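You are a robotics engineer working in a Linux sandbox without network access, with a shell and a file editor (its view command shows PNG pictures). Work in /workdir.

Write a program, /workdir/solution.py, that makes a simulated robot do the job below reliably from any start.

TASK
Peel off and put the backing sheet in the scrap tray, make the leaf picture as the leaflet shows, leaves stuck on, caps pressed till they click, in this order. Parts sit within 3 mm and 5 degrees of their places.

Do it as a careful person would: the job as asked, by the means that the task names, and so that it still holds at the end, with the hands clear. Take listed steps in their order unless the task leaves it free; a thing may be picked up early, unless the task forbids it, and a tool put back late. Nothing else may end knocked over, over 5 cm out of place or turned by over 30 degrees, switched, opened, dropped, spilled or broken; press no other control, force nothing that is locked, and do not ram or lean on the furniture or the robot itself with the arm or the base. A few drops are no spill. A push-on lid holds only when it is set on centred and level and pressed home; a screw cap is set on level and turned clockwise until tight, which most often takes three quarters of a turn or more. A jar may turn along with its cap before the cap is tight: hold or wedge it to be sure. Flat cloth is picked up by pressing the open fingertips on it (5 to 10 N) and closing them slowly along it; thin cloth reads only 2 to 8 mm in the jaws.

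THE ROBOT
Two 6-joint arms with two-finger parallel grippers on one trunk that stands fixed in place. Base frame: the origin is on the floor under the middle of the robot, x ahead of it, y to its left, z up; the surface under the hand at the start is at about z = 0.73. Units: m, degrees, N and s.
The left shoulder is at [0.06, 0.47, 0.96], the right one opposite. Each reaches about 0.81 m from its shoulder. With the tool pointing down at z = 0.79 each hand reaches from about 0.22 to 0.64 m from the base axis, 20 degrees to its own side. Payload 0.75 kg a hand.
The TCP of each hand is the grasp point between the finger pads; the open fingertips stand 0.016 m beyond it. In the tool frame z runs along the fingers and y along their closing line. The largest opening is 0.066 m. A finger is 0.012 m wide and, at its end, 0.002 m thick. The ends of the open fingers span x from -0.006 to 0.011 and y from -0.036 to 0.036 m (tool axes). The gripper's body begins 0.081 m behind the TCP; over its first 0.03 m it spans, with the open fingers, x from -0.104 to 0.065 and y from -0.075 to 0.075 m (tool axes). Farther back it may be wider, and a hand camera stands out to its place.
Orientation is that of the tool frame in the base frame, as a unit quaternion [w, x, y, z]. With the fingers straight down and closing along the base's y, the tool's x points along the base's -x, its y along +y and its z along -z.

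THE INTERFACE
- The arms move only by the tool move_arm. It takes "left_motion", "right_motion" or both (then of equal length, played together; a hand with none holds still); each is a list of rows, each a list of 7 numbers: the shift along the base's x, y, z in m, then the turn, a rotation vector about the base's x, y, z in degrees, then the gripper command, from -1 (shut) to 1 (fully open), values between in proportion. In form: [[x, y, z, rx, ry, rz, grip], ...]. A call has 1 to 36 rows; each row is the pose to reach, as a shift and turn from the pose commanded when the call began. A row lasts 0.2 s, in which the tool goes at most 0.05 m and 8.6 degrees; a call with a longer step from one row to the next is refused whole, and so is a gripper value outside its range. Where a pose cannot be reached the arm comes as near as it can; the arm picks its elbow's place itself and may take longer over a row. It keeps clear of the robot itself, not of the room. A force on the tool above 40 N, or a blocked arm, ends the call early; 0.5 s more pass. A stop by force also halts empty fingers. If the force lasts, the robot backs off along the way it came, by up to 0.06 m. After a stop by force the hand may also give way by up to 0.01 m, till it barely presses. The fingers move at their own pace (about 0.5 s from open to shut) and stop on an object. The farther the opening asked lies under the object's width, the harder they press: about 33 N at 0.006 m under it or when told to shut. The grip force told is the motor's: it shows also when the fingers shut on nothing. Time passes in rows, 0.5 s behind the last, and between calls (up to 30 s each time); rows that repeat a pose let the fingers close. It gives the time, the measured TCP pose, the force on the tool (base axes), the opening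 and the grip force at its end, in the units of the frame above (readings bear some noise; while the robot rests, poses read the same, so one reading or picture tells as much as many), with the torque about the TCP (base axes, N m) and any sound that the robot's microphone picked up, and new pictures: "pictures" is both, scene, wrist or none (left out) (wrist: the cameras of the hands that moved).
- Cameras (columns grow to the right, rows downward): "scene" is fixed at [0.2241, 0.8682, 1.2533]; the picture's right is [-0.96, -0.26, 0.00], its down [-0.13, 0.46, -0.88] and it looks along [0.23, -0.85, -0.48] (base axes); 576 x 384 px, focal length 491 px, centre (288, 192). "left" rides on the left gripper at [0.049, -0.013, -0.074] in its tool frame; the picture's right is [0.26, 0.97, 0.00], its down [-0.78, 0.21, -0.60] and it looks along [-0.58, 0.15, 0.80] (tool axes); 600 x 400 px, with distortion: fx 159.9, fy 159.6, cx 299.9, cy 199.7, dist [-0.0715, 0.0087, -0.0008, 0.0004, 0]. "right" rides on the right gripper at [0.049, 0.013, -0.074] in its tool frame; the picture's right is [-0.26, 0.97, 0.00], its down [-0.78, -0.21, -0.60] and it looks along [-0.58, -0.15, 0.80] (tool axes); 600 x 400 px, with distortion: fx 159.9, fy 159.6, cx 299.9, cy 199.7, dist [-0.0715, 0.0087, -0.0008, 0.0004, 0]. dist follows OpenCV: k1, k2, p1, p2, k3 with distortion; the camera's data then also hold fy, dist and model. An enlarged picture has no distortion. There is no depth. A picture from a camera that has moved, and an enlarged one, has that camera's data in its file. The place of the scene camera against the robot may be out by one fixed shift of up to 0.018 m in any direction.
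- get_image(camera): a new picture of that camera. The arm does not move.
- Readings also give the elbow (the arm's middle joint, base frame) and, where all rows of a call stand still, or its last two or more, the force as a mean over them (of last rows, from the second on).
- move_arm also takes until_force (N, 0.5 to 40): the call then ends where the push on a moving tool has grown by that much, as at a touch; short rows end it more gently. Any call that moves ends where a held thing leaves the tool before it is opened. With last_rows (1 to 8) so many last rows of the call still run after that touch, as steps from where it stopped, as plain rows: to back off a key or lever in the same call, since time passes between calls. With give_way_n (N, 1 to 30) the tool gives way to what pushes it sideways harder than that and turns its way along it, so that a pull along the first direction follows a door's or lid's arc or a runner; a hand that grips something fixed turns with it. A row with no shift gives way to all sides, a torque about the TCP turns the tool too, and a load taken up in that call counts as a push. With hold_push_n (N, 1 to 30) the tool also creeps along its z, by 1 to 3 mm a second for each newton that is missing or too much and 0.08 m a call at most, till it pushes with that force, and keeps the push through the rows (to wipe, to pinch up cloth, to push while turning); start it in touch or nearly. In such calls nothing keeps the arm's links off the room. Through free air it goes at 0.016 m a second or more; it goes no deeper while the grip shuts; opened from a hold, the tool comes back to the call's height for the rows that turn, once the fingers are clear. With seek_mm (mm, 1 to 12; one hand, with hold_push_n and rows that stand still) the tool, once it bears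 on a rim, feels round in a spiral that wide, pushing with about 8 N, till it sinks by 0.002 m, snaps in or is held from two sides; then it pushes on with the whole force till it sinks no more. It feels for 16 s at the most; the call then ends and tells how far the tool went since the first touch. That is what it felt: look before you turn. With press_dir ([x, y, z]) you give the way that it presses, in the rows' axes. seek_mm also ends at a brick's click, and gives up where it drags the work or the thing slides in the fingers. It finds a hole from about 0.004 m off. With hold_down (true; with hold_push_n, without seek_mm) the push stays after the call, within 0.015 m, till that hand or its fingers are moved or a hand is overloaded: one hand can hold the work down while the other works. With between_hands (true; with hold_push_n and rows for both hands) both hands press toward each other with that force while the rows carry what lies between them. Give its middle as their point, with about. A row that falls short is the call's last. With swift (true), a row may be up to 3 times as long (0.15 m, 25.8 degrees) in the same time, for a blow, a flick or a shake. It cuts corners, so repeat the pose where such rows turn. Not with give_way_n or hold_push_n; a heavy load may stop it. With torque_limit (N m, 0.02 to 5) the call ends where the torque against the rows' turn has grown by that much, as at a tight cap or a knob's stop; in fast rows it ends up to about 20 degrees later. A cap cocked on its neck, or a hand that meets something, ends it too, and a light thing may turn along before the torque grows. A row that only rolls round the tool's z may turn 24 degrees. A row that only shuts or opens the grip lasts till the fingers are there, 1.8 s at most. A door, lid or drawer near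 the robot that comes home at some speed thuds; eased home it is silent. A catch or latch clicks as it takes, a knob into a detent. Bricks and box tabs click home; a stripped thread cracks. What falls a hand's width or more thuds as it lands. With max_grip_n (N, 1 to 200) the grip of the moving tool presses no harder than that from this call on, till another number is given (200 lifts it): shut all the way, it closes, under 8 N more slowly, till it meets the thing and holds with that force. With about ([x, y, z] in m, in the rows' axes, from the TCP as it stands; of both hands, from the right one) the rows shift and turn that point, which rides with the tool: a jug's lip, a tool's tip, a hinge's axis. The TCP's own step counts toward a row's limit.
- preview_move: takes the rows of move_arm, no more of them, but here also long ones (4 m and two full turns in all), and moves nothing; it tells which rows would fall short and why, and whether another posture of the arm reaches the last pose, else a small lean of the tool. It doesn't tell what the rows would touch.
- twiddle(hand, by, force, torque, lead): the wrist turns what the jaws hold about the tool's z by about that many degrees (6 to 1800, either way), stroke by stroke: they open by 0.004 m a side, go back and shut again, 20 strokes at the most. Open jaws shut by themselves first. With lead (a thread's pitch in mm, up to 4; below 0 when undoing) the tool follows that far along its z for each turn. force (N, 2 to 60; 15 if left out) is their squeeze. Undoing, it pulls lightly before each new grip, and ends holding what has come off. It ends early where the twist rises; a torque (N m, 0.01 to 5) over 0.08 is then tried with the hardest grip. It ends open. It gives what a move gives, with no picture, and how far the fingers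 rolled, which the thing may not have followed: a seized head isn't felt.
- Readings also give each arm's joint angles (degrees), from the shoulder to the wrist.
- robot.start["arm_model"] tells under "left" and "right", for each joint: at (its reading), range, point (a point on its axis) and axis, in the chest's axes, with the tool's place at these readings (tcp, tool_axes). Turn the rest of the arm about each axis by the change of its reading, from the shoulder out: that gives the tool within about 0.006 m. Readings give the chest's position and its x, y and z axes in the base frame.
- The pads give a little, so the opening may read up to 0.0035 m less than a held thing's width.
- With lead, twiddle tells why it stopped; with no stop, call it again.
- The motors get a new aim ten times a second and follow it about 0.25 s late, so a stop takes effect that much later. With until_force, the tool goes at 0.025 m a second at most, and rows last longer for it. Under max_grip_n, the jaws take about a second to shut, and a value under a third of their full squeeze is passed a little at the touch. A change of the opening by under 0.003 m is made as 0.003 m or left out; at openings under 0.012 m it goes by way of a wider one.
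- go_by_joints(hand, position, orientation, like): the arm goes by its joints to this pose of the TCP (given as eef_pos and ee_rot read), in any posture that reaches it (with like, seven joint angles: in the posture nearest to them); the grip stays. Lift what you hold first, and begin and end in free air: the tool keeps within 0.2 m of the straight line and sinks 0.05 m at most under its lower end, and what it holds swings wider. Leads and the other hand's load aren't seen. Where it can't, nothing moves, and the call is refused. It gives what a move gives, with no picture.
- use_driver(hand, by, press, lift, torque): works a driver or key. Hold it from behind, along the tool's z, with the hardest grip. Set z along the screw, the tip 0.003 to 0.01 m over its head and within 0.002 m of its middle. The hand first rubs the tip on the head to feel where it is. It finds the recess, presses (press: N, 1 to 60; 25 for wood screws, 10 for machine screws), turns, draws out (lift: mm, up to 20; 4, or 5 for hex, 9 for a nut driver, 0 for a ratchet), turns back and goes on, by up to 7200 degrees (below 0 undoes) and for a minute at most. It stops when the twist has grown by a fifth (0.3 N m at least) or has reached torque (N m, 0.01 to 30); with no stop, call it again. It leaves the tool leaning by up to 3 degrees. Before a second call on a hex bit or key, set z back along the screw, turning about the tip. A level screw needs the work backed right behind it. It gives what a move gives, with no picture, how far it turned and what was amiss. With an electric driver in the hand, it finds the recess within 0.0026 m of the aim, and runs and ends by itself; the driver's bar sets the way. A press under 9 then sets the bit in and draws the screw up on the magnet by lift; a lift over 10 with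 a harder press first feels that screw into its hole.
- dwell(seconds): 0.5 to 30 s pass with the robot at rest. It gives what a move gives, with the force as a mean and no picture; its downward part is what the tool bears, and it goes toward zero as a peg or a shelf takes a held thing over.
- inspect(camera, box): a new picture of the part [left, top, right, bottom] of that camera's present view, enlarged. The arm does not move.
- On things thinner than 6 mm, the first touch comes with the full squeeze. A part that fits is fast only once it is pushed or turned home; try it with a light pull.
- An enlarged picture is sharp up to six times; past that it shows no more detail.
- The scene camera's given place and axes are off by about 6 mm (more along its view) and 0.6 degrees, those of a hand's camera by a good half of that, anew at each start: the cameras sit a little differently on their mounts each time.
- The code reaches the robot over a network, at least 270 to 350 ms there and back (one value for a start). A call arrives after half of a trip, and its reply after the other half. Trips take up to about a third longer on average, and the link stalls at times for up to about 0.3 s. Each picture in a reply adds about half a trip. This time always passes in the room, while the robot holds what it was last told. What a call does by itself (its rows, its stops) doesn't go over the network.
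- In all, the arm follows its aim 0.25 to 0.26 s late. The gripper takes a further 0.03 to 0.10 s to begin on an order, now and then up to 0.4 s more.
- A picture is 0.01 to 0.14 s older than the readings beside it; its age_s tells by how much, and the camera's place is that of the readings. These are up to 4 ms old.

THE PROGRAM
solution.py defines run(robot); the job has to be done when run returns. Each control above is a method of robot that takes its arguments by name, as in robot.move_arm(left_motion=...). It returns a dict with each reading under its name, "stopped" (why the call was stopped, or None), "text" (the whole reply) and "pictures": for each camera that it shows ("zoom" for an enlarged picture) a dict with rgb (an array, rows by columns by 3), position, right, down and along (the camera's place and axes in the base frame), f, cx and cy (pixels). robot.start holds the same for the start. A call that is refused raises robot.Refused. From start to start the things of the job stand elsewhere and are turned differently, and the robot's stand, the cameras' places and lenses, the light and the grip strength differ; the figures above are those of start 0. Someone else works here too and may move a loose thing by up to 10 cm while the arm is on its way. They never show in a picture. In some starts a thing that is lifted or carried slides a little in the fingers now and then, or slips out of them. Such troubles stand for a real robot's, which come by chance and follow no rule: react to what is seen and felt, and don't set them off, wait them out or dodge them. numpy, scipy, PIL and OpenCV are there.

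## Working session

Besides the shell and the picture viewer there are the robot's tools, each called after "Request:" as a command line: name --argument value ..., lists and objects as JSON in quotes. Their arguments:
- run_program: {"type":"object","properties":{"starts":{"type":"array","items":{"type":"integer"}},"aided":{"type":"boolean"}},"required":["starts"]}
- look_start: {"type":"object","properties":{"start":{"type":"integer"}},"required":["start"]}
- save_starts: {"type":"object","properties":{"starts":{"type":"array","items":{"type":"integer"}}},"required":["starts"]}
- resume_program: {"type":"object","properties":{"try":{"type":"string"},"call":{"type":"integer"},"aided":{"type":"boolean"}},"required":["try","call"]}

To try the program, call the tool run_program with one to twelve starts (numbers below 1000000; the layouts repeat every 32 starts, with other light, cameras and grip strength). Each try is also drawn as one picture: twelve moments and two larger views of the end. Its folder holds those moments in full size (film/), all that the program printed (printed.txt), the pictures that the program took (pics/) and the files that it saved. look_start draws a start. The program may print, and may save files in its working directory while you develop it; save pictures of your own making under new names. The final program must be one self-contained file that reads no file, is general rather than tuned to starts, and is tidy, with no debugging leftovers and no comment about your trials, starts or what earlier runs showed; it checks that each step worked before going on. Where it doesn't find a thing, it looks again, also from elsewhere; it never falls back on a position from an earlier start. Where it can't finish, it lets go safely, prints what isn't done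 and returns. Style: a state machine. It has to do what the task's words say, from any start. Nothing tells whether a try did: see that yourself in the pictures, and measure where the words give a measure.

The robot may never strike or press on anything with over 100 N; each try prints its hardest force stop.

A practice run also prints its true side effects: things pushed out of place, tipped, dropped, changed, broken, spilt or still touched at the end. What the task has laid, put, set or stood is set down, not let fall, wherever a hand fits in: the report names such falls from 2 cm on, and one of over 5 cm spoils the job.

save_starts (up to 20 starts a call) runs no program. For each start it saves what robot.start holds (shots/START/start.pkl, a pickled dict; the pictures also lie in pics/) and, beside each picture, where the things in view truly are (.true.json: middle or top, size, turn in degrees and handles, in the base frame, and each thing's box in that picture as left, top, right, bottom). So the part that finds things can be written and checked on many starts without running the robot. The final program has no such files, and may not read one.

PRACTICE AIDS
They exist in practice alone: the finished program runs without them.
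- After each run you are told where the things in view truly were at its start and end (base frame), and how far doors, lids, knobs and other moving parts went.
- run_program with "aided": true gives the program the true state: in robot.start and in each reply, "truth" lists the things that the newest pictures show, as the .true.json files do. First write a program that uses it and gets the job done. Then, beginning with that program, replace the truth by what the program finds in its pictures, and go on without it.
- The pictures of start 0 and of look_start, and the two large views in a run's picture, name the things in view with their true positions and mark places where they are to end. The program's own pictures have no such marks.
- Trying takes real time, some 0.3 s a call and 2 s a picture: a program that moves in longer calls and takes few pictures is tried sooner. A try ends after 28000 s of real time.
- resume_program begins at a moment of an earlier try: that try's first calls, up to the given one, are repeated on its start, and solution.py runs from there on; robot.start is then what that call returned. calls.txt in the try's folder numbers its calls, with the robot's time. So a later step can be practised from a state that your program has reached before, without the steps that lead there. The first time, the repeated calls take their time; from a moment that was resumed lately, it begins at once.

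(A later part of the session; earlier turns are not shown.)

Request:
run_program --starts '[286,287,288,289,290,291,292,293,294,295,296,310]'

```text
start 286: the program ran to its end; ended at 1148 s after 797 calls; force stops 0; side effects: none; picture: runs/073_start286/film.png
truly, at the start (base frame, m): backing sheet middle [0.51, -0.028, 0.761], turned -90.0 degrees; scrap tray top [0.51, -0.273, 0.743], turned -90.0 degrees; inked leaf middle [0.34, 0.017, 0.75], turned -102.0 degrees; inked leaf middle [0.34, 0.107, 0.75], turned -75.0 degrees; inked leaf middle [0.34, -0.163, 0.75], turned -82.0 degrees; inked leaf middle [0.34, -0.073, 0.75], turned -110.0 degrees; window frame middle [0.51, 0.222, 0.743], turned -88.0 degrees; corner cap middle [0.291, 0.224, 0.745], turned 15.0 degrees; corner cap middle [0.261, 0.174, 0.736], turned -99.0 degrees; corner cap middle [0.33, -0.361, 0.745], turned 47.0 degrees; corner cap middle [0.382, -0.311, 0.745], turned 0.0 degrees; scrap tray middle [0.51, -0.273, 0.749], turned -90.0 degrees; picture work board middle [0.45, -0.028, 0.738], turned -90.0 degrees; foil panel middle [0.51, -0.028, 0.751], turned -90.0 degrees
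truly, at the end (base frame, m): backing sheet middle [0.508, -0.275, 0.758], turned -90.0 degrees; scrap tray top [0.51, -0.273, 0.743], turned -90.0 degrees; inked leaf middle [0.55, 0.014, 0.749], turned -65.0 degrees; inked leaf middle [0.552, -0.068, 0.749], turned -114.0 degrees; inked leaf middle [0.468, 0.012, 0.749], turned -49.0 degrees; inked leaf middle [0.47, -0.068, 0.749], turned -124.0 degrees; window frame middle [0.511, -0.028, 0.75], turned -90.0 degrees; corner cap middle [0.593, 0.056, 0.76], turned 30.0 degrees; corner cap middle [0.427, 0.055, 0.76], turned -106.0 degrees; corner cap middle [0.428, -0.111, 0.76], turned 77.0 degrees; corner cap middle [0.594, -0.11, 0.76], turned 103.0 degrees; leaf pane middle [0.446, 0.458, 0.739], turned 0.0 degrees; leaf pane middle [0.443, 0.542, 0.739], turned -94.0 degrees; leaf pane middle [0.551, 0.447, 0.739], turned 144.0 degrees; leaf pane middle [0.545, 0.524, 0.739], turned 38.0 degrees; scrap tray middle [0.51, -0.273, 0.749], turned -90.0 degrees
The leaf picture is finished.

start 287: the program ran to its end; ended at 987 s after 719 calls; force stops 0; side effects: none; picture: runs/073_start287/film.png
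truly, at the start (base frame, m): backing sheet middle [0.51, 0.022, 0.761], turned -90.0 degrees; scrap tray top [0.51, -0.223, 0.743], turned -90.0 degrees; inked leaf middle [0.34, 0.067, 0.75], turned -102.0 degrees; inked leaf middle [0.34, 0.157, 0.75], turned -75.0 degrees; inked leaf middle [0.34, -0.113, 0.75], turned -82.0 degrees; inked leaf middle [0.34, -0.023, 0.75], turned -110.0 degrees; window frame middle [0.51, 0.272, 0.743], turned -88.0 degrees; corner cap middle [0.349, 0.361, 0.745], turned 97.0 degrees; corner cap middle [0.296, 0.262, 0.745], turned -166.0 degrees; corner cap middle [0.302, -0.3, 0.745], turned 167.0 degrees; corner cap middle [0.359, -0.294, 0.745], turned 73.0 degrees; scrap tray middle [0.51, -0.223, 0.749], turned -90.0 degrees; picture work board middle [0.45, 0.022, 0.738], turned -90.0 degrees; foil panel middle [0.51, 0.022, 0.751], turned -90.0 degrees
truly, at the end (base frame, m): backing sheet middle [0.509, -0.225, 0.758], turned -90.0 degrees; scrap tray top [0.51, -0.223, 0.743], turned -90.0 degrees; inked leaf middle [0.552, 0.062, 0.749], turned -65.0 degrees; inked leaf middle [0.55, -0.02, 0.749], turned -116.0 degrees; inked leaf middle [0.469, 0.062, 0.749], turned -50.0 degrees; inked leaf middle [0.468, -0.019, 0.749], turned -126.0 degrees; window frame middle [0.51, 0.022, 0.75], turned -90.0 degrees; corner cap middle [0.594, 0.104, 0.76], turned 134.0 degrees; corner cap middle [0.428, 0.105, 0.76], turned -165.0 degrees; corner cap middle [0.427, -0.061, 0.76], turned 75.0 degrees; corner cap middle [0.593, -0.062, 0.76], turned 171.0 degrees; leaf pane middle [0.446, 0.508, 0.739], turned 0.0 degrees; leaf pane middle [0.552, 0.496, 0.739], turned 144.0 degrees; scrap tray middle [0.51, -0.223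, 0.749], turned -90.0 degrees
Setback: the orange leaf lies off its place
The leaf picture is finished.

start 288: the program ran to its end; ended at 1059 s after 811 calls; force stops 0; side effects: none; picture: runs/073_start288/film.png
truly, at the start (base frame, m): backing sheet middle [0.56, 0.072, 0.761], turned -90.0 degrees; scrap tray top [0.56, -0.173, 0.743], turned -90.0 degrees; inked leaf middle [0.39, 0.117, 0.75], turned -102.0 degrees; inked leaf middle [0.39, 0.207, 0.75], turned -75.0 degrees; inked leaf middle [0.39, -0.063, 0.75], turned -82.0 degrees; inked leaf middle [0.39, 0.027, 0.75], turned -110.0 degrees; window frame middle [0.56, 0.322, 0.743], turned -88.0 degrees; corner cap middle [0.423, 0.286, 0.745], turned -113.0 degrees; corner cap middle [0.312, 0.375, 0.736], turned 9.0 degrees; corner cap middle [0.39, -0.188, 0.745], turned -23.0 degrees; corner cap middle [0.334, -0.277, 0.745], turned 160.0 degrees; picture work board middle [0.5, 0.072, 0.738], turned -90.0 degrees; scrap tray middle [0.56, -0.173, 0.749], turned -90.0 degrees; foil panel middle [0.56, 0.072, 0.751], turned -90.0 degrees; leaf pane middle [0.496, 0.558, 0.739], turned 0.0 degrees
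truly, at the end (base frame, m): backing sheet middle [0.558, -0.174, 0.758], turned -90.0 degrees; scrap tray top [0.56, -0.173, 0.743], turned -90.0 degrees; inked leaf middle [0.601, 0.114, 0.749], turned -65.0 degrees; inked leaf middle [0.6, 0.032, 0.749], turned -115.0 degrees; inked leaf middle [0.519, 0.114, 0.749], turned -51.0 degrees; inked leaf middle [0.518, 0.033, 0.749], turned -125.0 degrees; window frame middle [0.56, 0.073, 0.75], turned -90.0 degrees; corner cap middle [0.643, 0.156, 0.76], turned -169.0 degrees; corner cap middle [0.477, 0.156, 0.76], turned -15.0 degrees; corner cap middle [0.477, -0.01, 0.76], turned 41.0 degrees; corner cap middle [0.643, -0.01, 0.76], turned -166.0 degrees; leaf pane middle [0.496, 0.558, 0.739], turned 0.0 degrees; leaf pane middle [0.494, 0.642, 0.739], turned -94.0 degrees; scrap tray middle [0.56, -0.173, 0.749], turned -90.0 degrees; leaf pane middle [0.602, 0.546, 0.739], turned 144.0 degrees
Setback: the left hand doesn't get where it should
The leaf picture is finished.

start 289: the program ran to its end; ended at 1079 s after 766 calls; force stops 0; side effects: none; picture: runs/073_start289/film.png
truly, at the start (base frame, m): backing sheet middle [0.51, 0.022, 0.761], turned -90.0 degrees; scrap tray top [0.51, -0.223, 0.743], turned -90.0 degrees; inked leaf middle [0.34, 0.067, 0.75], turned -102.0 degrees; inked leaf middle [0.34, 0.157, 0.75], turned -75.0 degrees; inked leaf middle [0.34, -0.113, 0.75], turned -82.0 degrees; inked leaf middle [0.34, -0.023, 0.75], turned -110.0 degrees; window frame middle [0.51, 0.272, 0.743], turned -88.0 degrees; corner cap middle [0.296, 0.395, 0.736], turned 39.0 degrees; corner cap middle [0.282, 0.346, 0.745], turned 40.0 degrees; corner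 cap middle [0.282, -0.037, 0.745], turned -29.0 degrees; corner cap middle [0.386, -0.296, 0.745], turned 148.0 degrees; picture work board middle [0.45, 0.022, 0.738], turned -90.0 degrees; foil panel middle [0.51, 0.022, 0.751], turned -90.0 degrees; scrap tray middle [0.51, -0.223, 0.749], turned -90.0 degrees
truly, at the end (base frame, m): backing sheet middle [0.51, -0.225, 0.758], turned -90.0 degrees; scrap tray top [0.51, -0.223, 0.743], turned -90.0 degrees; inked leaf middle [0.55, 0.064, 0.749], turned -65.0 degrees; inked leaf middle [0.549, -0.019, 0.749], turned -116.0 degrees; inked leaf middle [0.47, 0.063, 0.749], turned -51.0 degrees; inked leaf middle [0.469, -0.018, 0.749], turned -125.0 degrees; window frame middle [0.509, 0.023, 0.75], turned -90.0 degrees; corner cap middle [0.593, 0.105, 0.76], turned -80.0 degrees; corner cap middle [0.427, 0.106, 0.76], turned 21.0 degrees; corner cap middle [0.426, -0.06, 0.76], turned -27.0 degrees; corner cap middle [0.592, -0.061, 0.76], turned -119.0 degrees; leaf pane middle [0.446, 0.508, 0.739], turned 0.0 degrees; leaf pane middle [0.551, 0.497, 0.739], turned 144.0 degrees; scrap tray middle [0.51, -0.223, 0.749], turned -90.0 degrees; leaf pane middle [0.671, 0.512, 0.74], turned 86.0 degrees
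The leaf picture is finished.

start 290: the program ran to its end; ended at 1041 s after 753 calls; force stops 0; side effects: none; picture: runs/073_start290/film.png
truly, at the start (base frame, m): backing sheet middle [0.56, 0.072, 0.761], turned -90.0 degrees; scrap tray top [0.56, -0.173, 0.743], turned -90.0 degrees; inked leaf middle [0.39, 0.117, 0.75], turned -102.0 degrees; inked leaf middle [0.39, 0.207, 0.75], turned -75.0 degrees; inked leaf middle [0.39, -0.063, 0.75], turned -82.0 degrees; inked leaf middle [0.39, 0.027, 0.75], turned -110.0 degrees; window frame middle [0.56, 0.322, 0.743], turned -88.0 degrees; corner cap middle [0.363, 0.292, 0.745], turned -104.0 degrees; corner cap middle [0.373, 0.41, 0.745], turned 92.0 degrees; corner cap middle [0.377, -0.257, 0.745], turned 76.0 degrees; corner cap middle [0.473, -0.299, 0.736], turned -132.0 degrees; picture work board middle [0.5, 0.072, 0.738], turned -90.0 degrees; scrap tray middle [0.56, -0.173, 0.749], turned -90.0 degrees; foil panel middle [0.56, 0.072, 0.751], turned -90.0 degrees
truly, at the end (base frame, m): backing sheet middle [0.559, -0.176, 0.758], turned -91.0 degrees; scrap tray top [0.56, -0.173, 0.743], turned -90.0 degrees; inked leaf middle [0.601, 0.114, 0.749], turned -65.0 degrees; inked leaf middle [0.601, 0.032, 0.749], turned -116.0 degrees; inked leaf middle [0.519, 0.113, 0.749], turned -50.0 degrees; inked leaf middle [0.52, 0.032, 0.749], turned -125.0 degrees; window frame middle [0.561, 0.072, 0.75], turned -90.0 degrees; corner cap middle [0.644, 0.156, 0.76], turned -174.0 degrees; corner cap middle [0.478, 0.156, 0.76], turned 62.0 degrees; corner cap middle [0.478, -0.01, 0.76], turned 165.0 degrees; corner cap middle [0.644, -0.01, 0.76], turned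 -133.0 degrees
Setback: the left hand doesn't get where it should
The leaf picture is finished.

start 291: the program ran to its end; ended at 1048 s after 751 calls; force stops 0; side effects: none; picture: runs/073_start291/film.png
truly, at the start (base frame, m): backing sheet middle [0.56, 0.122, 0.761], turned -90.0 degrees; scrap tray top [0.56, -0.123, 0.743], turned -90.0 degrees; inked leaf middle [0.39, 0.167, 0.75], turned -102.0 degrees; inked leaf middle [0.39, 0.257, 0.75], turned -75.0 degrees; inked leaf middle [0.39, -0.013, 0.75], turned -82.0 degrees; inked leaf middle [0.39, 0.077, 0.75], turned -110.0 degrees; window frame middle [0.56, 0.372, 0.743], turned -88.0 degrees; corner cap middle [0.369, 0.362, 0.745], turned -157.0 degrees; corner cap middle [0.316, 0.242, 0.736], turned 105.0 degrees; corner cap middle [0.36, -0.163, 0.745], turned 176.0 degrees; corner cap middle [0.391, -0.088, 0.745], turned 12.0 degrees; scrap tray middle [0.56, -0.123, 0.749], turned -90.0 degrees; picture work board middle [0.5, 0.122, 0.738], turned -90.0 degrees; foil panel middle [0.56, 0.122, 0.751], turned -90.0 degrees; leaf pane middle [0.496, 0.608, 0.739], turned 0.0 degrees; leaf pane middle [0.602, 0.596, 0.739], turned 144.0 degrees
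truly, at the end (base frame, m): backing sheet middle [0.559, -0.126, 0.758], turned -91.0 degrees; scrap tray top [0.56, -0.123, 0.743], turned -90.0 degrees; inked leaf middle [0.601, 0.16, 0.749], turned -65.0 degrees; inked leaf middle [0.6, 0.08, 0.749], turned -115.0 degrees; inked leaf middle [0.518, 0.162, 0.749], turned -50.0 degrees; inked leaf middle [0.518, 0.08, 0.749], turned -125.0 degrees; window frame middle [0.56, 0.121, 0.75], turned -90.0 degrees; corner cap middle [0.476, 0.204, 0.76], turned -170.0 degrees; corner cap middle [0.642, 0.204, 0.76], turned 83.0 degrees; corner cap middle [0.476, 0.038, 0.76], turned 153.0 degrees; corner cap middle [0.642, 0.038, 0.76], turned 28.0 degrees; leaf pane middle [0.496, 0.608, 0.739], turned 0.0 degrees; leaf pane middle [0.494, 0.692, 0.739], turned -94.0 degrees; leaf pane middle [0.602, 0.596, 0.739], turned 144.0 degrees
The leaf picture is finished.

start 292: the program ran to its end; ended at 1253 s after 903 calls; force stops 0; side effects: none; picture: runs/073_start292/film.png
truly, at the start (base frame, m): backing sheet middle [0.51, 0.072, 0.761], turned -90.0 degrees; scrap tray top [0.51, -0.173, 0.743], turned -90.0 degrees; inked leaf middle [0.34, 0.117, 0.75], turned -102.0 degrees; inked leaf middle [0.34, 0.207, 0.75], turned -75.0 degrees; inked leaf middle [0.34, -0.063, 0.75], turned -82.0 degrees; inked leaf middle [0.34, 0.027, 0.75], turned -110.0 degrees; window frame middle [0.51, 0.322, 0.743], turned -88.0 degrees; corner cap middle [0.368, 0.451, 0.736], turned 170.0 degrees; corner cap middle [0.261, 0.036, 0.736], turned -138.0 degrees; corner cap middle [0.29, -0.169, 0.745], turned -153.0 degrees; corner cap middle [0.263, -0.034, 0.737], turned 96.0 degrees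; scrap tray middle [0.51, -0.173, 0.749], turned -90.0 degrees; picture work board middle [0.45, 0.072, 0.738], turned -90.0 degrees; foil panel middle [0.51, 0.072, 0.751], turned -90.0 degrees
truly, at the end (base frame, m): backing sheet middle [0.509, -0.175, 0.758], turned -90.0 degrees; scrap tray top [0.51, -0.173, 0.743], turned -90.0 degrees; inked leaf middle [0.552, 0.112, 0.749], turned -65.0 degrees; inked leaf middle [0.55, 0.03, 0.749], turned -115.0 degrees; inked leaf middle [0.469, 0.112, 0.749], turned -50.0 degrees; inked leaf middle [0.47, 0.03, 0.749], turned -124.0 degrees; window frame middle [0.51, 0.072, 0.75], turned -90.0 degrees; corner cap middle [0.427, 0.154, 0.76], turned -30.0 degrees; corner cap middle [0.593, 0.154, 0.76], turned -51.0 degrees; corner cap middle [0.593, -0.012, 0.76], turned -65.0 degrees; corner cap middle [0.427, -0.012, 0.76], turned -30.0 degrees; leaf pane middle [0.446, 0.558, 0.739], turned 0.0 degrees; leaf pane middle [0.444, 0.642, 0.739], turned -94.0 degrees; leaf pane middle [0.552, 0.546, 0.739], turned 144.0 degrees; scrap tray middle [0.51, -0.173, 0.749], turned -90.0 degrees; leaf pane middle [0.545, 0.624, 0.739], turned 38.0 degrees
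Setback: the cap lies otherwise than it seemed
The leaf picture is finished.

start 293: the program ran to its end; ended at 1152 s after 851 calls; force stops 0; side effects: none; picture: runs/073_start293/film.png
truly, at the start (base frame, m): backing sheet middle [0.51, 0.022, 0.761], turned -90.0 degrees; scrap tray top [0.51, -0.223, 0.743], turned -90.0 degrees; inked leaf middle [0.34, 0.067, 0.75], turned -102.0 degrees; inked leaf middle [0.34, 0.157, 0.75], turned -75.0 degrees; inked leaf middle [0.34, -0.113, 0.75], turned -82.0 degrees; inked leaf middle [0.34, -0.023, 0.75], turned -110.0 degrees; window frame middle [0.51, 0.272, 0.743], turned -88.0 degrees; corner cap middle [0.315, 0.363, 0.745], turned -166.0 degrees; corner cap middle [0.279, 0.134, 0.745], turned 58.0 degrees; corner cap middle [0.289, -0.213, 0.745], turned 159.0 degrees; corner cap middle [0.286, -0.334, 0.745], turned 2.0 degrees; picture work board middle [0.45, 0.022, 0.738], turned -90.0 degrees; foil panel middle [0.51, 0.022, 0.751], turned -90.0 degrees; scrap tray middle [0.51, -0.223, 0.749], turned -90.0 degrees
truly, at the end (base frame, m): backing sheet middle [0.51, -0.225, 0.758], turned -89.0 degrees; scrap tray top [0.51, -0.223, 0.743], turned -90.0 degrees; inked leaf middle [0.551, 0.063, 0.749], turned -65.0 degrees; inked leaf middle [0.551, -0.018, 0.749], turned -115.0 degrees; inked leaf middle [0.469, 0.063, 0.749], turned -50.0 degrees; inked leaf middle [0.469, -0.018, 0.749], turned -125.0 degrees; window frame middle [0.509, 0.023, 0.75], turned -90.0 degrees; corner cap middle [0.593, 0.106, 0.76], turned 110.0 degrees; corner cap middle [0.427, 0.106, 0.76], turned 55.0 degrees; corner cap middle [0.427, -0.06, 0.76], turned 165.0 degrees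; corner cap middle [0.593, -0.06, 0.76], turned -53.0 degrees; leaf pane middle [0.446, 0.508, 0.739], turned 0.0 degrees; leaf pane middle [0.444, 0.592, 0.739], turned -94.0 degrees; scrap tray middle [0.51, -0.223, 0.749], turned -90.0 degrees; leaf pane middle [0.552, 0.496, 0.739], turned 144.0 degrees; leaf pane middle [0.545, 0.574, 0.739], turned 38.0 degrees
Setback: the purple leaf lies off its place
Setback: the purple leaf lies off its place
Setback: the frame isn't where it was
The leaf picture is finished.

start 294: the program ran to its end; ended at 1024 s after 755 calls; force stops 0; side effects: none; picture: runs/073_start294/film.png
truly, at the start (base frame, m): backing sheet middle [0.51, 0.022, 0.761], turned -90.0 degrees; scrap tray top [0.51, -0.223, 0.743], turned -90.0 degrees; inked leaf middle [0.34, 0.067, 0.75], turned -102.0 degrees; inked leaf middle [0.34, 0.157, 0.75], turned -75.0 degrees; inked leaf middle [0.34, -0.113, 0.75], turned -82.0 degrees; inked leaf middle [0.34, -0.023, 0.75], turned -110.0 degrees; window frame middle [0.51, 0.272, 0.743], turned -88.0 degrees; corner cap middle [0.334, 0.213, 0.745], turned -77.0 degrees; corner cap middle [0.261, 0.114, 0.737], turned 83.0 degrees; corner cap middle [0.262, -0.044, 0.736], turned 180.0 degrees; corner cap middle [0.287, -0.221, 0.745], turned 76.0 degrees; scrap tray middle [0.51, -0.223, 0.749], turned -90.0 degrees; picture work board middle [0.45, 0.022, 0.738], turned -90.0 degrees; foil panel middle [0.51, 0.022, 0.751], turned -90.0 degrees; leaf pane middle [0.446, 0.508, 0.739], turned 0.0 degrees
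truly, at the end (base frame, m): backing sheet middle [0.509, -0.225, 0.758], turned -90.0 degrees; scrap tray top [0.51, -0.223, 0.743], turned -90.0 degrees; inked leaf middle [0.551, 0.063, 0.749], turned -65.0 degrees; inked leaf middle [0.55, -0.018, 0.749], turned -116.0 degrees; inked leaf middle [0.469, 0.063, 0.749], turned -50.0 degrees; inked leaf middle [0.468, -0.017, 0.749], turned -125.0 degrees; window frame middle [0.51, 0.023, 0.75], turned -91.0 degrees; corner cap middle [0.428, 0.106, 0.76], turned -71.0 degrees; corner cap middle [0.594, 0.105, 0.76], turned 78.0 degrees; corner cap middle [0.593, -0.061, 0.76], turned 85.0 degrees; corner cap middle [0.427, -0.06, 0.76], turned 40.0 degrees; leaf pane middle [0.446, 0.508, 0.739], turned 0.0 degrees; leaf pane middle [0.444, 0.592, 0.739], turned -94.0 degrees; leaf pane middle [0.552, 0.496, 0.739], turned 144.0 degrees; leaf pane middle [0.545, 0.574, 0.739], turned 38.0 degrees; scrap tray middle [0.51, -0.223, 0.749], turned -90.0 degrees
The leaf picture is finished.

start 295: the program ran to its end; ended at 1090 s after 806 calls; force stops 0; side effects: none; picture: runs/073_start295/film.png
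truly, at the start (base frame, m): backing sheet middle [0.51, 0.022, 0.761], turned -90.0 degrees; scrap tray top [0.51, -0.223, 0.743], turned -90.0 degrees; inked leaf middle [0.34, 0.067, 0.75], turned -102.0 degrees; inked leaf middle [0.34, 0.157, 0.75], turned -75.0 degrees; inked leaf middle [0.34, -0.113, 0.75], turned -82.0 degrees; inked leaf middle [0.34, -0.023, 0.75], turned -110.0 degrees; window frame middle [0.51, 0.272, 0.743], turned -88.0 degrees; corner cap middle [0.315, 0.395, 0.736], turned -39.0 degrees; corner cap middle [0.334, 0.357, 0.745], turned -173.0 degrees; corner cap middle [0.304, -0.311, 0.745], turned -128.0 degrees; corner cap middle [0.305, -0.232, 0.745], turned 47.0 degrees; scrap tray middle [0.51, -0.223, 0.749], turned -90.0 degrees; picture work board middle [0.45, 0.022, 0.738], turned -90.0 degrees; foil panel middle [0.51, 0.022, 0.751], turned -90.0 degrees; leaf picture leaflet middle [0.774, -0.061, 0.863], turned -97.0 degrees
truly, at the end (base frame, m): backing sheet middle [0.508, -0.225, 0.758], turned -90.0 degrees; scrap tray top [0.51, -0.223, 0.743], turned -90.0 degrees; inked leaf middle [0.55, 0.065, 0.749], turned -65.0 degrees; inked leaf middle [0.551, -0.018, 0.749], turned -115.0 degrees; inked leaf middle [0.469, 0.064, 0.749], turned -50.0 degrees; inked leaf middle [0.469, -0.017, 0.749], turned -125.0 degrees; window frame middle [0.509, 0.024, 0.75], turned -90.0 degrees; corner cap middle [0.593, 0.106, 0.76], turned 9.0 degrees; corner cap middle [0.427, 0.106, 0.76], turned 174.0 degrees; corner cap middle [0.593, -0.06, 0.76], turned -40.0 degrees; corner cap middle [0.427, -0.06, 0.76], turned 55.0 degrees; leaf pane middle [0.446, 0.508, 0.739], turned 0.0 degrees; leaf pane middle [0.444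, 0.592, 0.739], turned -94.0 degrees; leaf pane middle [0.552, 0.496, 0.739], turned 144.0 degrees; scrap tray middle [0.51, -0.223, 0.749], turned -90.0 degrees; leaf pane middle [0.545, 0.574, 0.739], turned 38.0 degrees
Setback: the left arm was stopped: stopped in row 7 (left hand): the held thing left the tool; the commanded pose is now the measured one
The leaf picture is finished.

start 296: the program ran to its end; ended at 1166 s after 887 calls; force stops 0; side effects: none; picture: runs/073_start296/film.png
truly, at the start (base frame, m): backing sheet middle [0.56, -0.028, 0.761], turned -90.0 degrees; scrap tray top [0.56, -0.273, 0.743], turned -90.0 degrees; inked leaf middle [0.39, 0.017, 0.75], turned -102.0 degrees; inked leaf middle [0.39, 0.107, 0.75], turned -75.0 degrees; inked leaf middle [0.39, -0.163, 0.75], turned -82.0 degrees; inked leaf middle [0.39, -0.073, 0.75], turned -110.0 degrees; window frame middle [0.56, 0.222, 0.743], turned -88.0 degrees; corner cap middle [0.381, 0.303, 0.745], turned -126.0 degrees; corner cap middle [0.437, 0.324, 0.745], turned -47.0 degrees; corner cap middle [0.406, -0.378, 0.745], turned 117.0 degrees; corner cap middle [0.33, 0.006, 0.745], turned -22.0 degrees; picture work board middle [0.5, -0.028, 0.738], turned -90.0 degrees; foil panel middle [0.56, -0.028, 0.751], turned -90.0 degrees; scrap tray middle [0.56, -0.273, 0.749], turned -90.0 degrees; leaf pane middle [0.496, 0.458, 0.739], turned 0.0 degrees; leaf pane middle [0.602, 0.446, 0.739], turned 144.0 degrees
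truly, at the end (base frame, m): backing sheet middle [0.559, -0.275, 0.758], turned -90.0 degrees; scrap tray top [0.56, -0.273, 0.743], turned -90.0 degrees; inked leaf middle [0.602, 0.012, 0.749], turned -64.0 degrees; inked leaf middle [0.601, -0.07, 0.749], turned -115.0 degrees; inked leaf middle [0.519, 0.012, 0.749], turned -50.0 degrees; inked leaf middle [0.519, -0.07, 0.749], turned -125.0 degrees; window frame middle [0.561, -0.03, 0.75], turned -90.0 degrees; corner cap middle [0.478, 0.054, 0.76], turned -148.0 degrees; corner cap middle [0.644, 0.054, 0.76], turned -142.0 degrees; corner cap middle [0.477, -0.112, 0.76], turned 145.0 degrees; corner cap middle [0.643, -0.112, 0.76], turned 34.0 degrees; leaf pane middle [0.496, 0.458, 0.739], turned 0.0 degrees; leaf pane middle [0.494, 0.542, 0.739], turned -94.0 degrees; scrap tray middle [0.56, -0.273, 0.749], turned -90.0 degrees; leaf pane middle [0.602, 0.446, 0.739], turned 144.0 degrees; leaf pane middle [0.595, 0.524, 0.739], turned 38.0 degrees
The leaf picture is finished.

start 310: the program ran to its end; ended at 1187 s after 879 calls; force stops 0; side effects: none; picture: runs/073_start310/film.png
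truly, at the start (base frame, m): backing sheet middle [0.51, 0.122, 0.761], turned -90.0 degrees; scrap tray top [0.51, -0.123, 0.743], turned -90.0 degrees; inked leaf middle [0.34, 0.167, 0.75], turned -102.0 degrees; inked leaf middle [0.34, 0.257, 0.75], turned -75.0 degrees; inked leaf middle [0.34, -0.013, 0.75], turned -82.0 degrees; inked leaf middle [0.34, 0.077, 0.75], turned -110.0 degrees; window frame middle [0.51, 0.372, 0.743], turned -88.0 degrees; corner cap middle [0.296, 0.396, 0.745], turned -67.0 degrees; corner cap middle [0.262, 0.379, 0.736], turned 6.0 degrees; corner cap middle [0.384, -0.134, 0.745], turned -118.0 degrees; corner cap middle [0.365, -0.219, 0.745], turned 19.0 degrees; picture work board middle [0.45, 0.122, 0.738], turned -90.0 degrees; foil panel middle [0.51, 0.122, 0.751], turned -90.0 degrees; scrap tray middle [0.51, -0.123, 0.749], turned -90.0 degrees
truly, at the end (base frame, m): backing sheet middle [0.507, -0.126, 0.758], turned -90.0 degrees; scrap tray top [0.51, -0.123, 0.743], turned -90.0 degrees; inked leaf middle [0.551, 0.164, 0.749], turned -65.0 degrees; inked leaf middle [0.552, 0.082, 0.749], turned -115.0 degrees; inked leaf middle [0.469, 0.164, 0.749], turned -50.0 degrees; inked leaf middle [0.47, 0.082, 0.749], turned -125.0 degrees; window frame middle [0.511, 0.124, 0.75], turned -90.0 degrees; corner cap middle [0.594, 0.04, 0.76], turned -31.0 degrees; corner cap middle [0.427, 0.206, 0.76], turned -19.0 degrees; corner cap middle [0.593, 0.206, 0.76], turned -43.0 degrees; corner cap middle [0.428, 0.04, 0.76], turned 4.0 degrees; leaf pane middle [0.446, 0.608, 0.739], turned 0.0 degrees; leaf pane middle [0.443, 0.692, 0.739], turned -94.0 degrees; leaf pane middle [0.551, 0.597, 0.739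], turned 144.0 degrees; picture work board middle [0.45, 0.122, 0.738], turned -90.0 degrees; scrap tray middle [0.51, -0.123, 0.749], turned -90.0 degrees
Setback: the green leaf has shifted in the fingers
Setback: the left arm was stopped: stopped in row 6 (left hand): the held thing left the tool; the commanded pose is now the measured one
Setback: the fingers missed the green leaf
Setback: the cap isn't where it was
Setback: the left hand doesn't get where it should
The leaf picture is finished.
```

```bash
cd /workdir; cat > /tmp/truth_073.txt <<'E'
286 510 -28 | 550 14 552 -68 468 12 470 -68 | 593 56 427 55 428 -111 594 -110
287 510 22 | 552 62 550 -20 469 62 468 -19 | 594 104 428 105 427 -61 593 -62
288 560 72 | 601 114 600 32 519 114 518 33 | 643 156 477 156 477 -10 643 -10
289 510 22 | 550 64 549 -19 470 63 469 -18 | 593 105 427 106 426 -60 592 -61
290 560 72 | 601 114 601 32 519 113 520 32 | 644 156 478 156 478 -10 644 -10
291 560 122 | 601 160 600 80 518 162 518 80 | 476 204 642 204 476 38 642 38
292 510 72 | 552 112 550 30 469 112 470 30 | 427 154 593 154 593 -12 427 -12
293 510 22 | 551 63 551 -18 469 63 469 -18 | 593 106 427 106 427 -60 593 -60
294 510 22 | 551 63 550 -18 469 63 468 -17 | 428 106 594 105 593 -61 427 -60
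295 510 22 | 550 65 551 -18 469 64 469 -17 | 593 106 427 106 593 -60 427 -60
296 560 -28 | 602 12 601 -70 519 12 519 -70 | 478 54 644 54 477 -112 643 -112
310 510 122 | 551 164 552 82 469 164 470 82 | 594 40 427 206 593 206 428 40
E
python /tmp/cmp.py 073; cat runs/073_start310/printed.txt
```

```text
286 (-1.3, 0.3) ( 0.3, 0.3) (-1.3,-1.2) ( 0.3, 0.7) max 1.8 abs 1.4
287 ( 0.3,-0.3) (-1.3,-0.3) (-0.7,-0.8) (-1.3, 0.2) max 1.3 abs 1.4
288 (-0.0, 0.0) (-1.0, 0.0) (-0.0,-0.0) (-1.0, 1.0) max 1.4 abs 2.2
289 (-0.8, 0.7) (-1.3,-0.3) ( 1.3,-0.7) ( 0.7, 0.3) max 1.5 abs 2.0
290 (-1.0, 0.0) (-1.0, 0.0) (-1.0,-1.0) ( 0.0,-0.0) max 1.4 abs 1.4
291 ( 1.0,-2.0) (-0.0,-0.0) ( 0.0, 0.0) (-0.0, 0.0) max 2.2 abs 3.0
292 ( 1.0, 0.0) (-1.0, 0.0) (-0.0,-0.0) ( 1.0,-0.0) max 1.0 abs 1.4
293 (-0.0,-1.0) ( 0.0, 0.0) (-0.0,-1.0) ( 0.0,-0.0) max 1.0 abs 1.0
294 (-0.7,-0.3) (-1.3, 0.7) (-0.7,-0.8) (-1.3, 1.2) max 1.8 abs 2.2
295 (-1.0, 1.0) ( 0.0, 0.0) ( 0.0, 0.0) ( 0.0, 1.0) max 1.4 abs 2.2
296 ( 0.4, 0.1) (-0.4, 0.1) (-0.6,-0.1) (-0.4,-0.1) max 0.6 abs 1.4
310 (-0.4,-0.1) ( 0.4,-0.1) (-0.4, 0.1) ( 0.4, 0.1) max 0.4 abs 1.4
Setback: the green leaf has shifted in the fingers
Setback: the left arm was stopped: stopped in row 6 (left hand): the held thing left the tool; the commanded pose is now the measured one
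Setback: the fingers missed the green leaf
Setback: the cap isn't where it was
Setback: the left hand doesn't get where it should
The leaf picture is finished.
```

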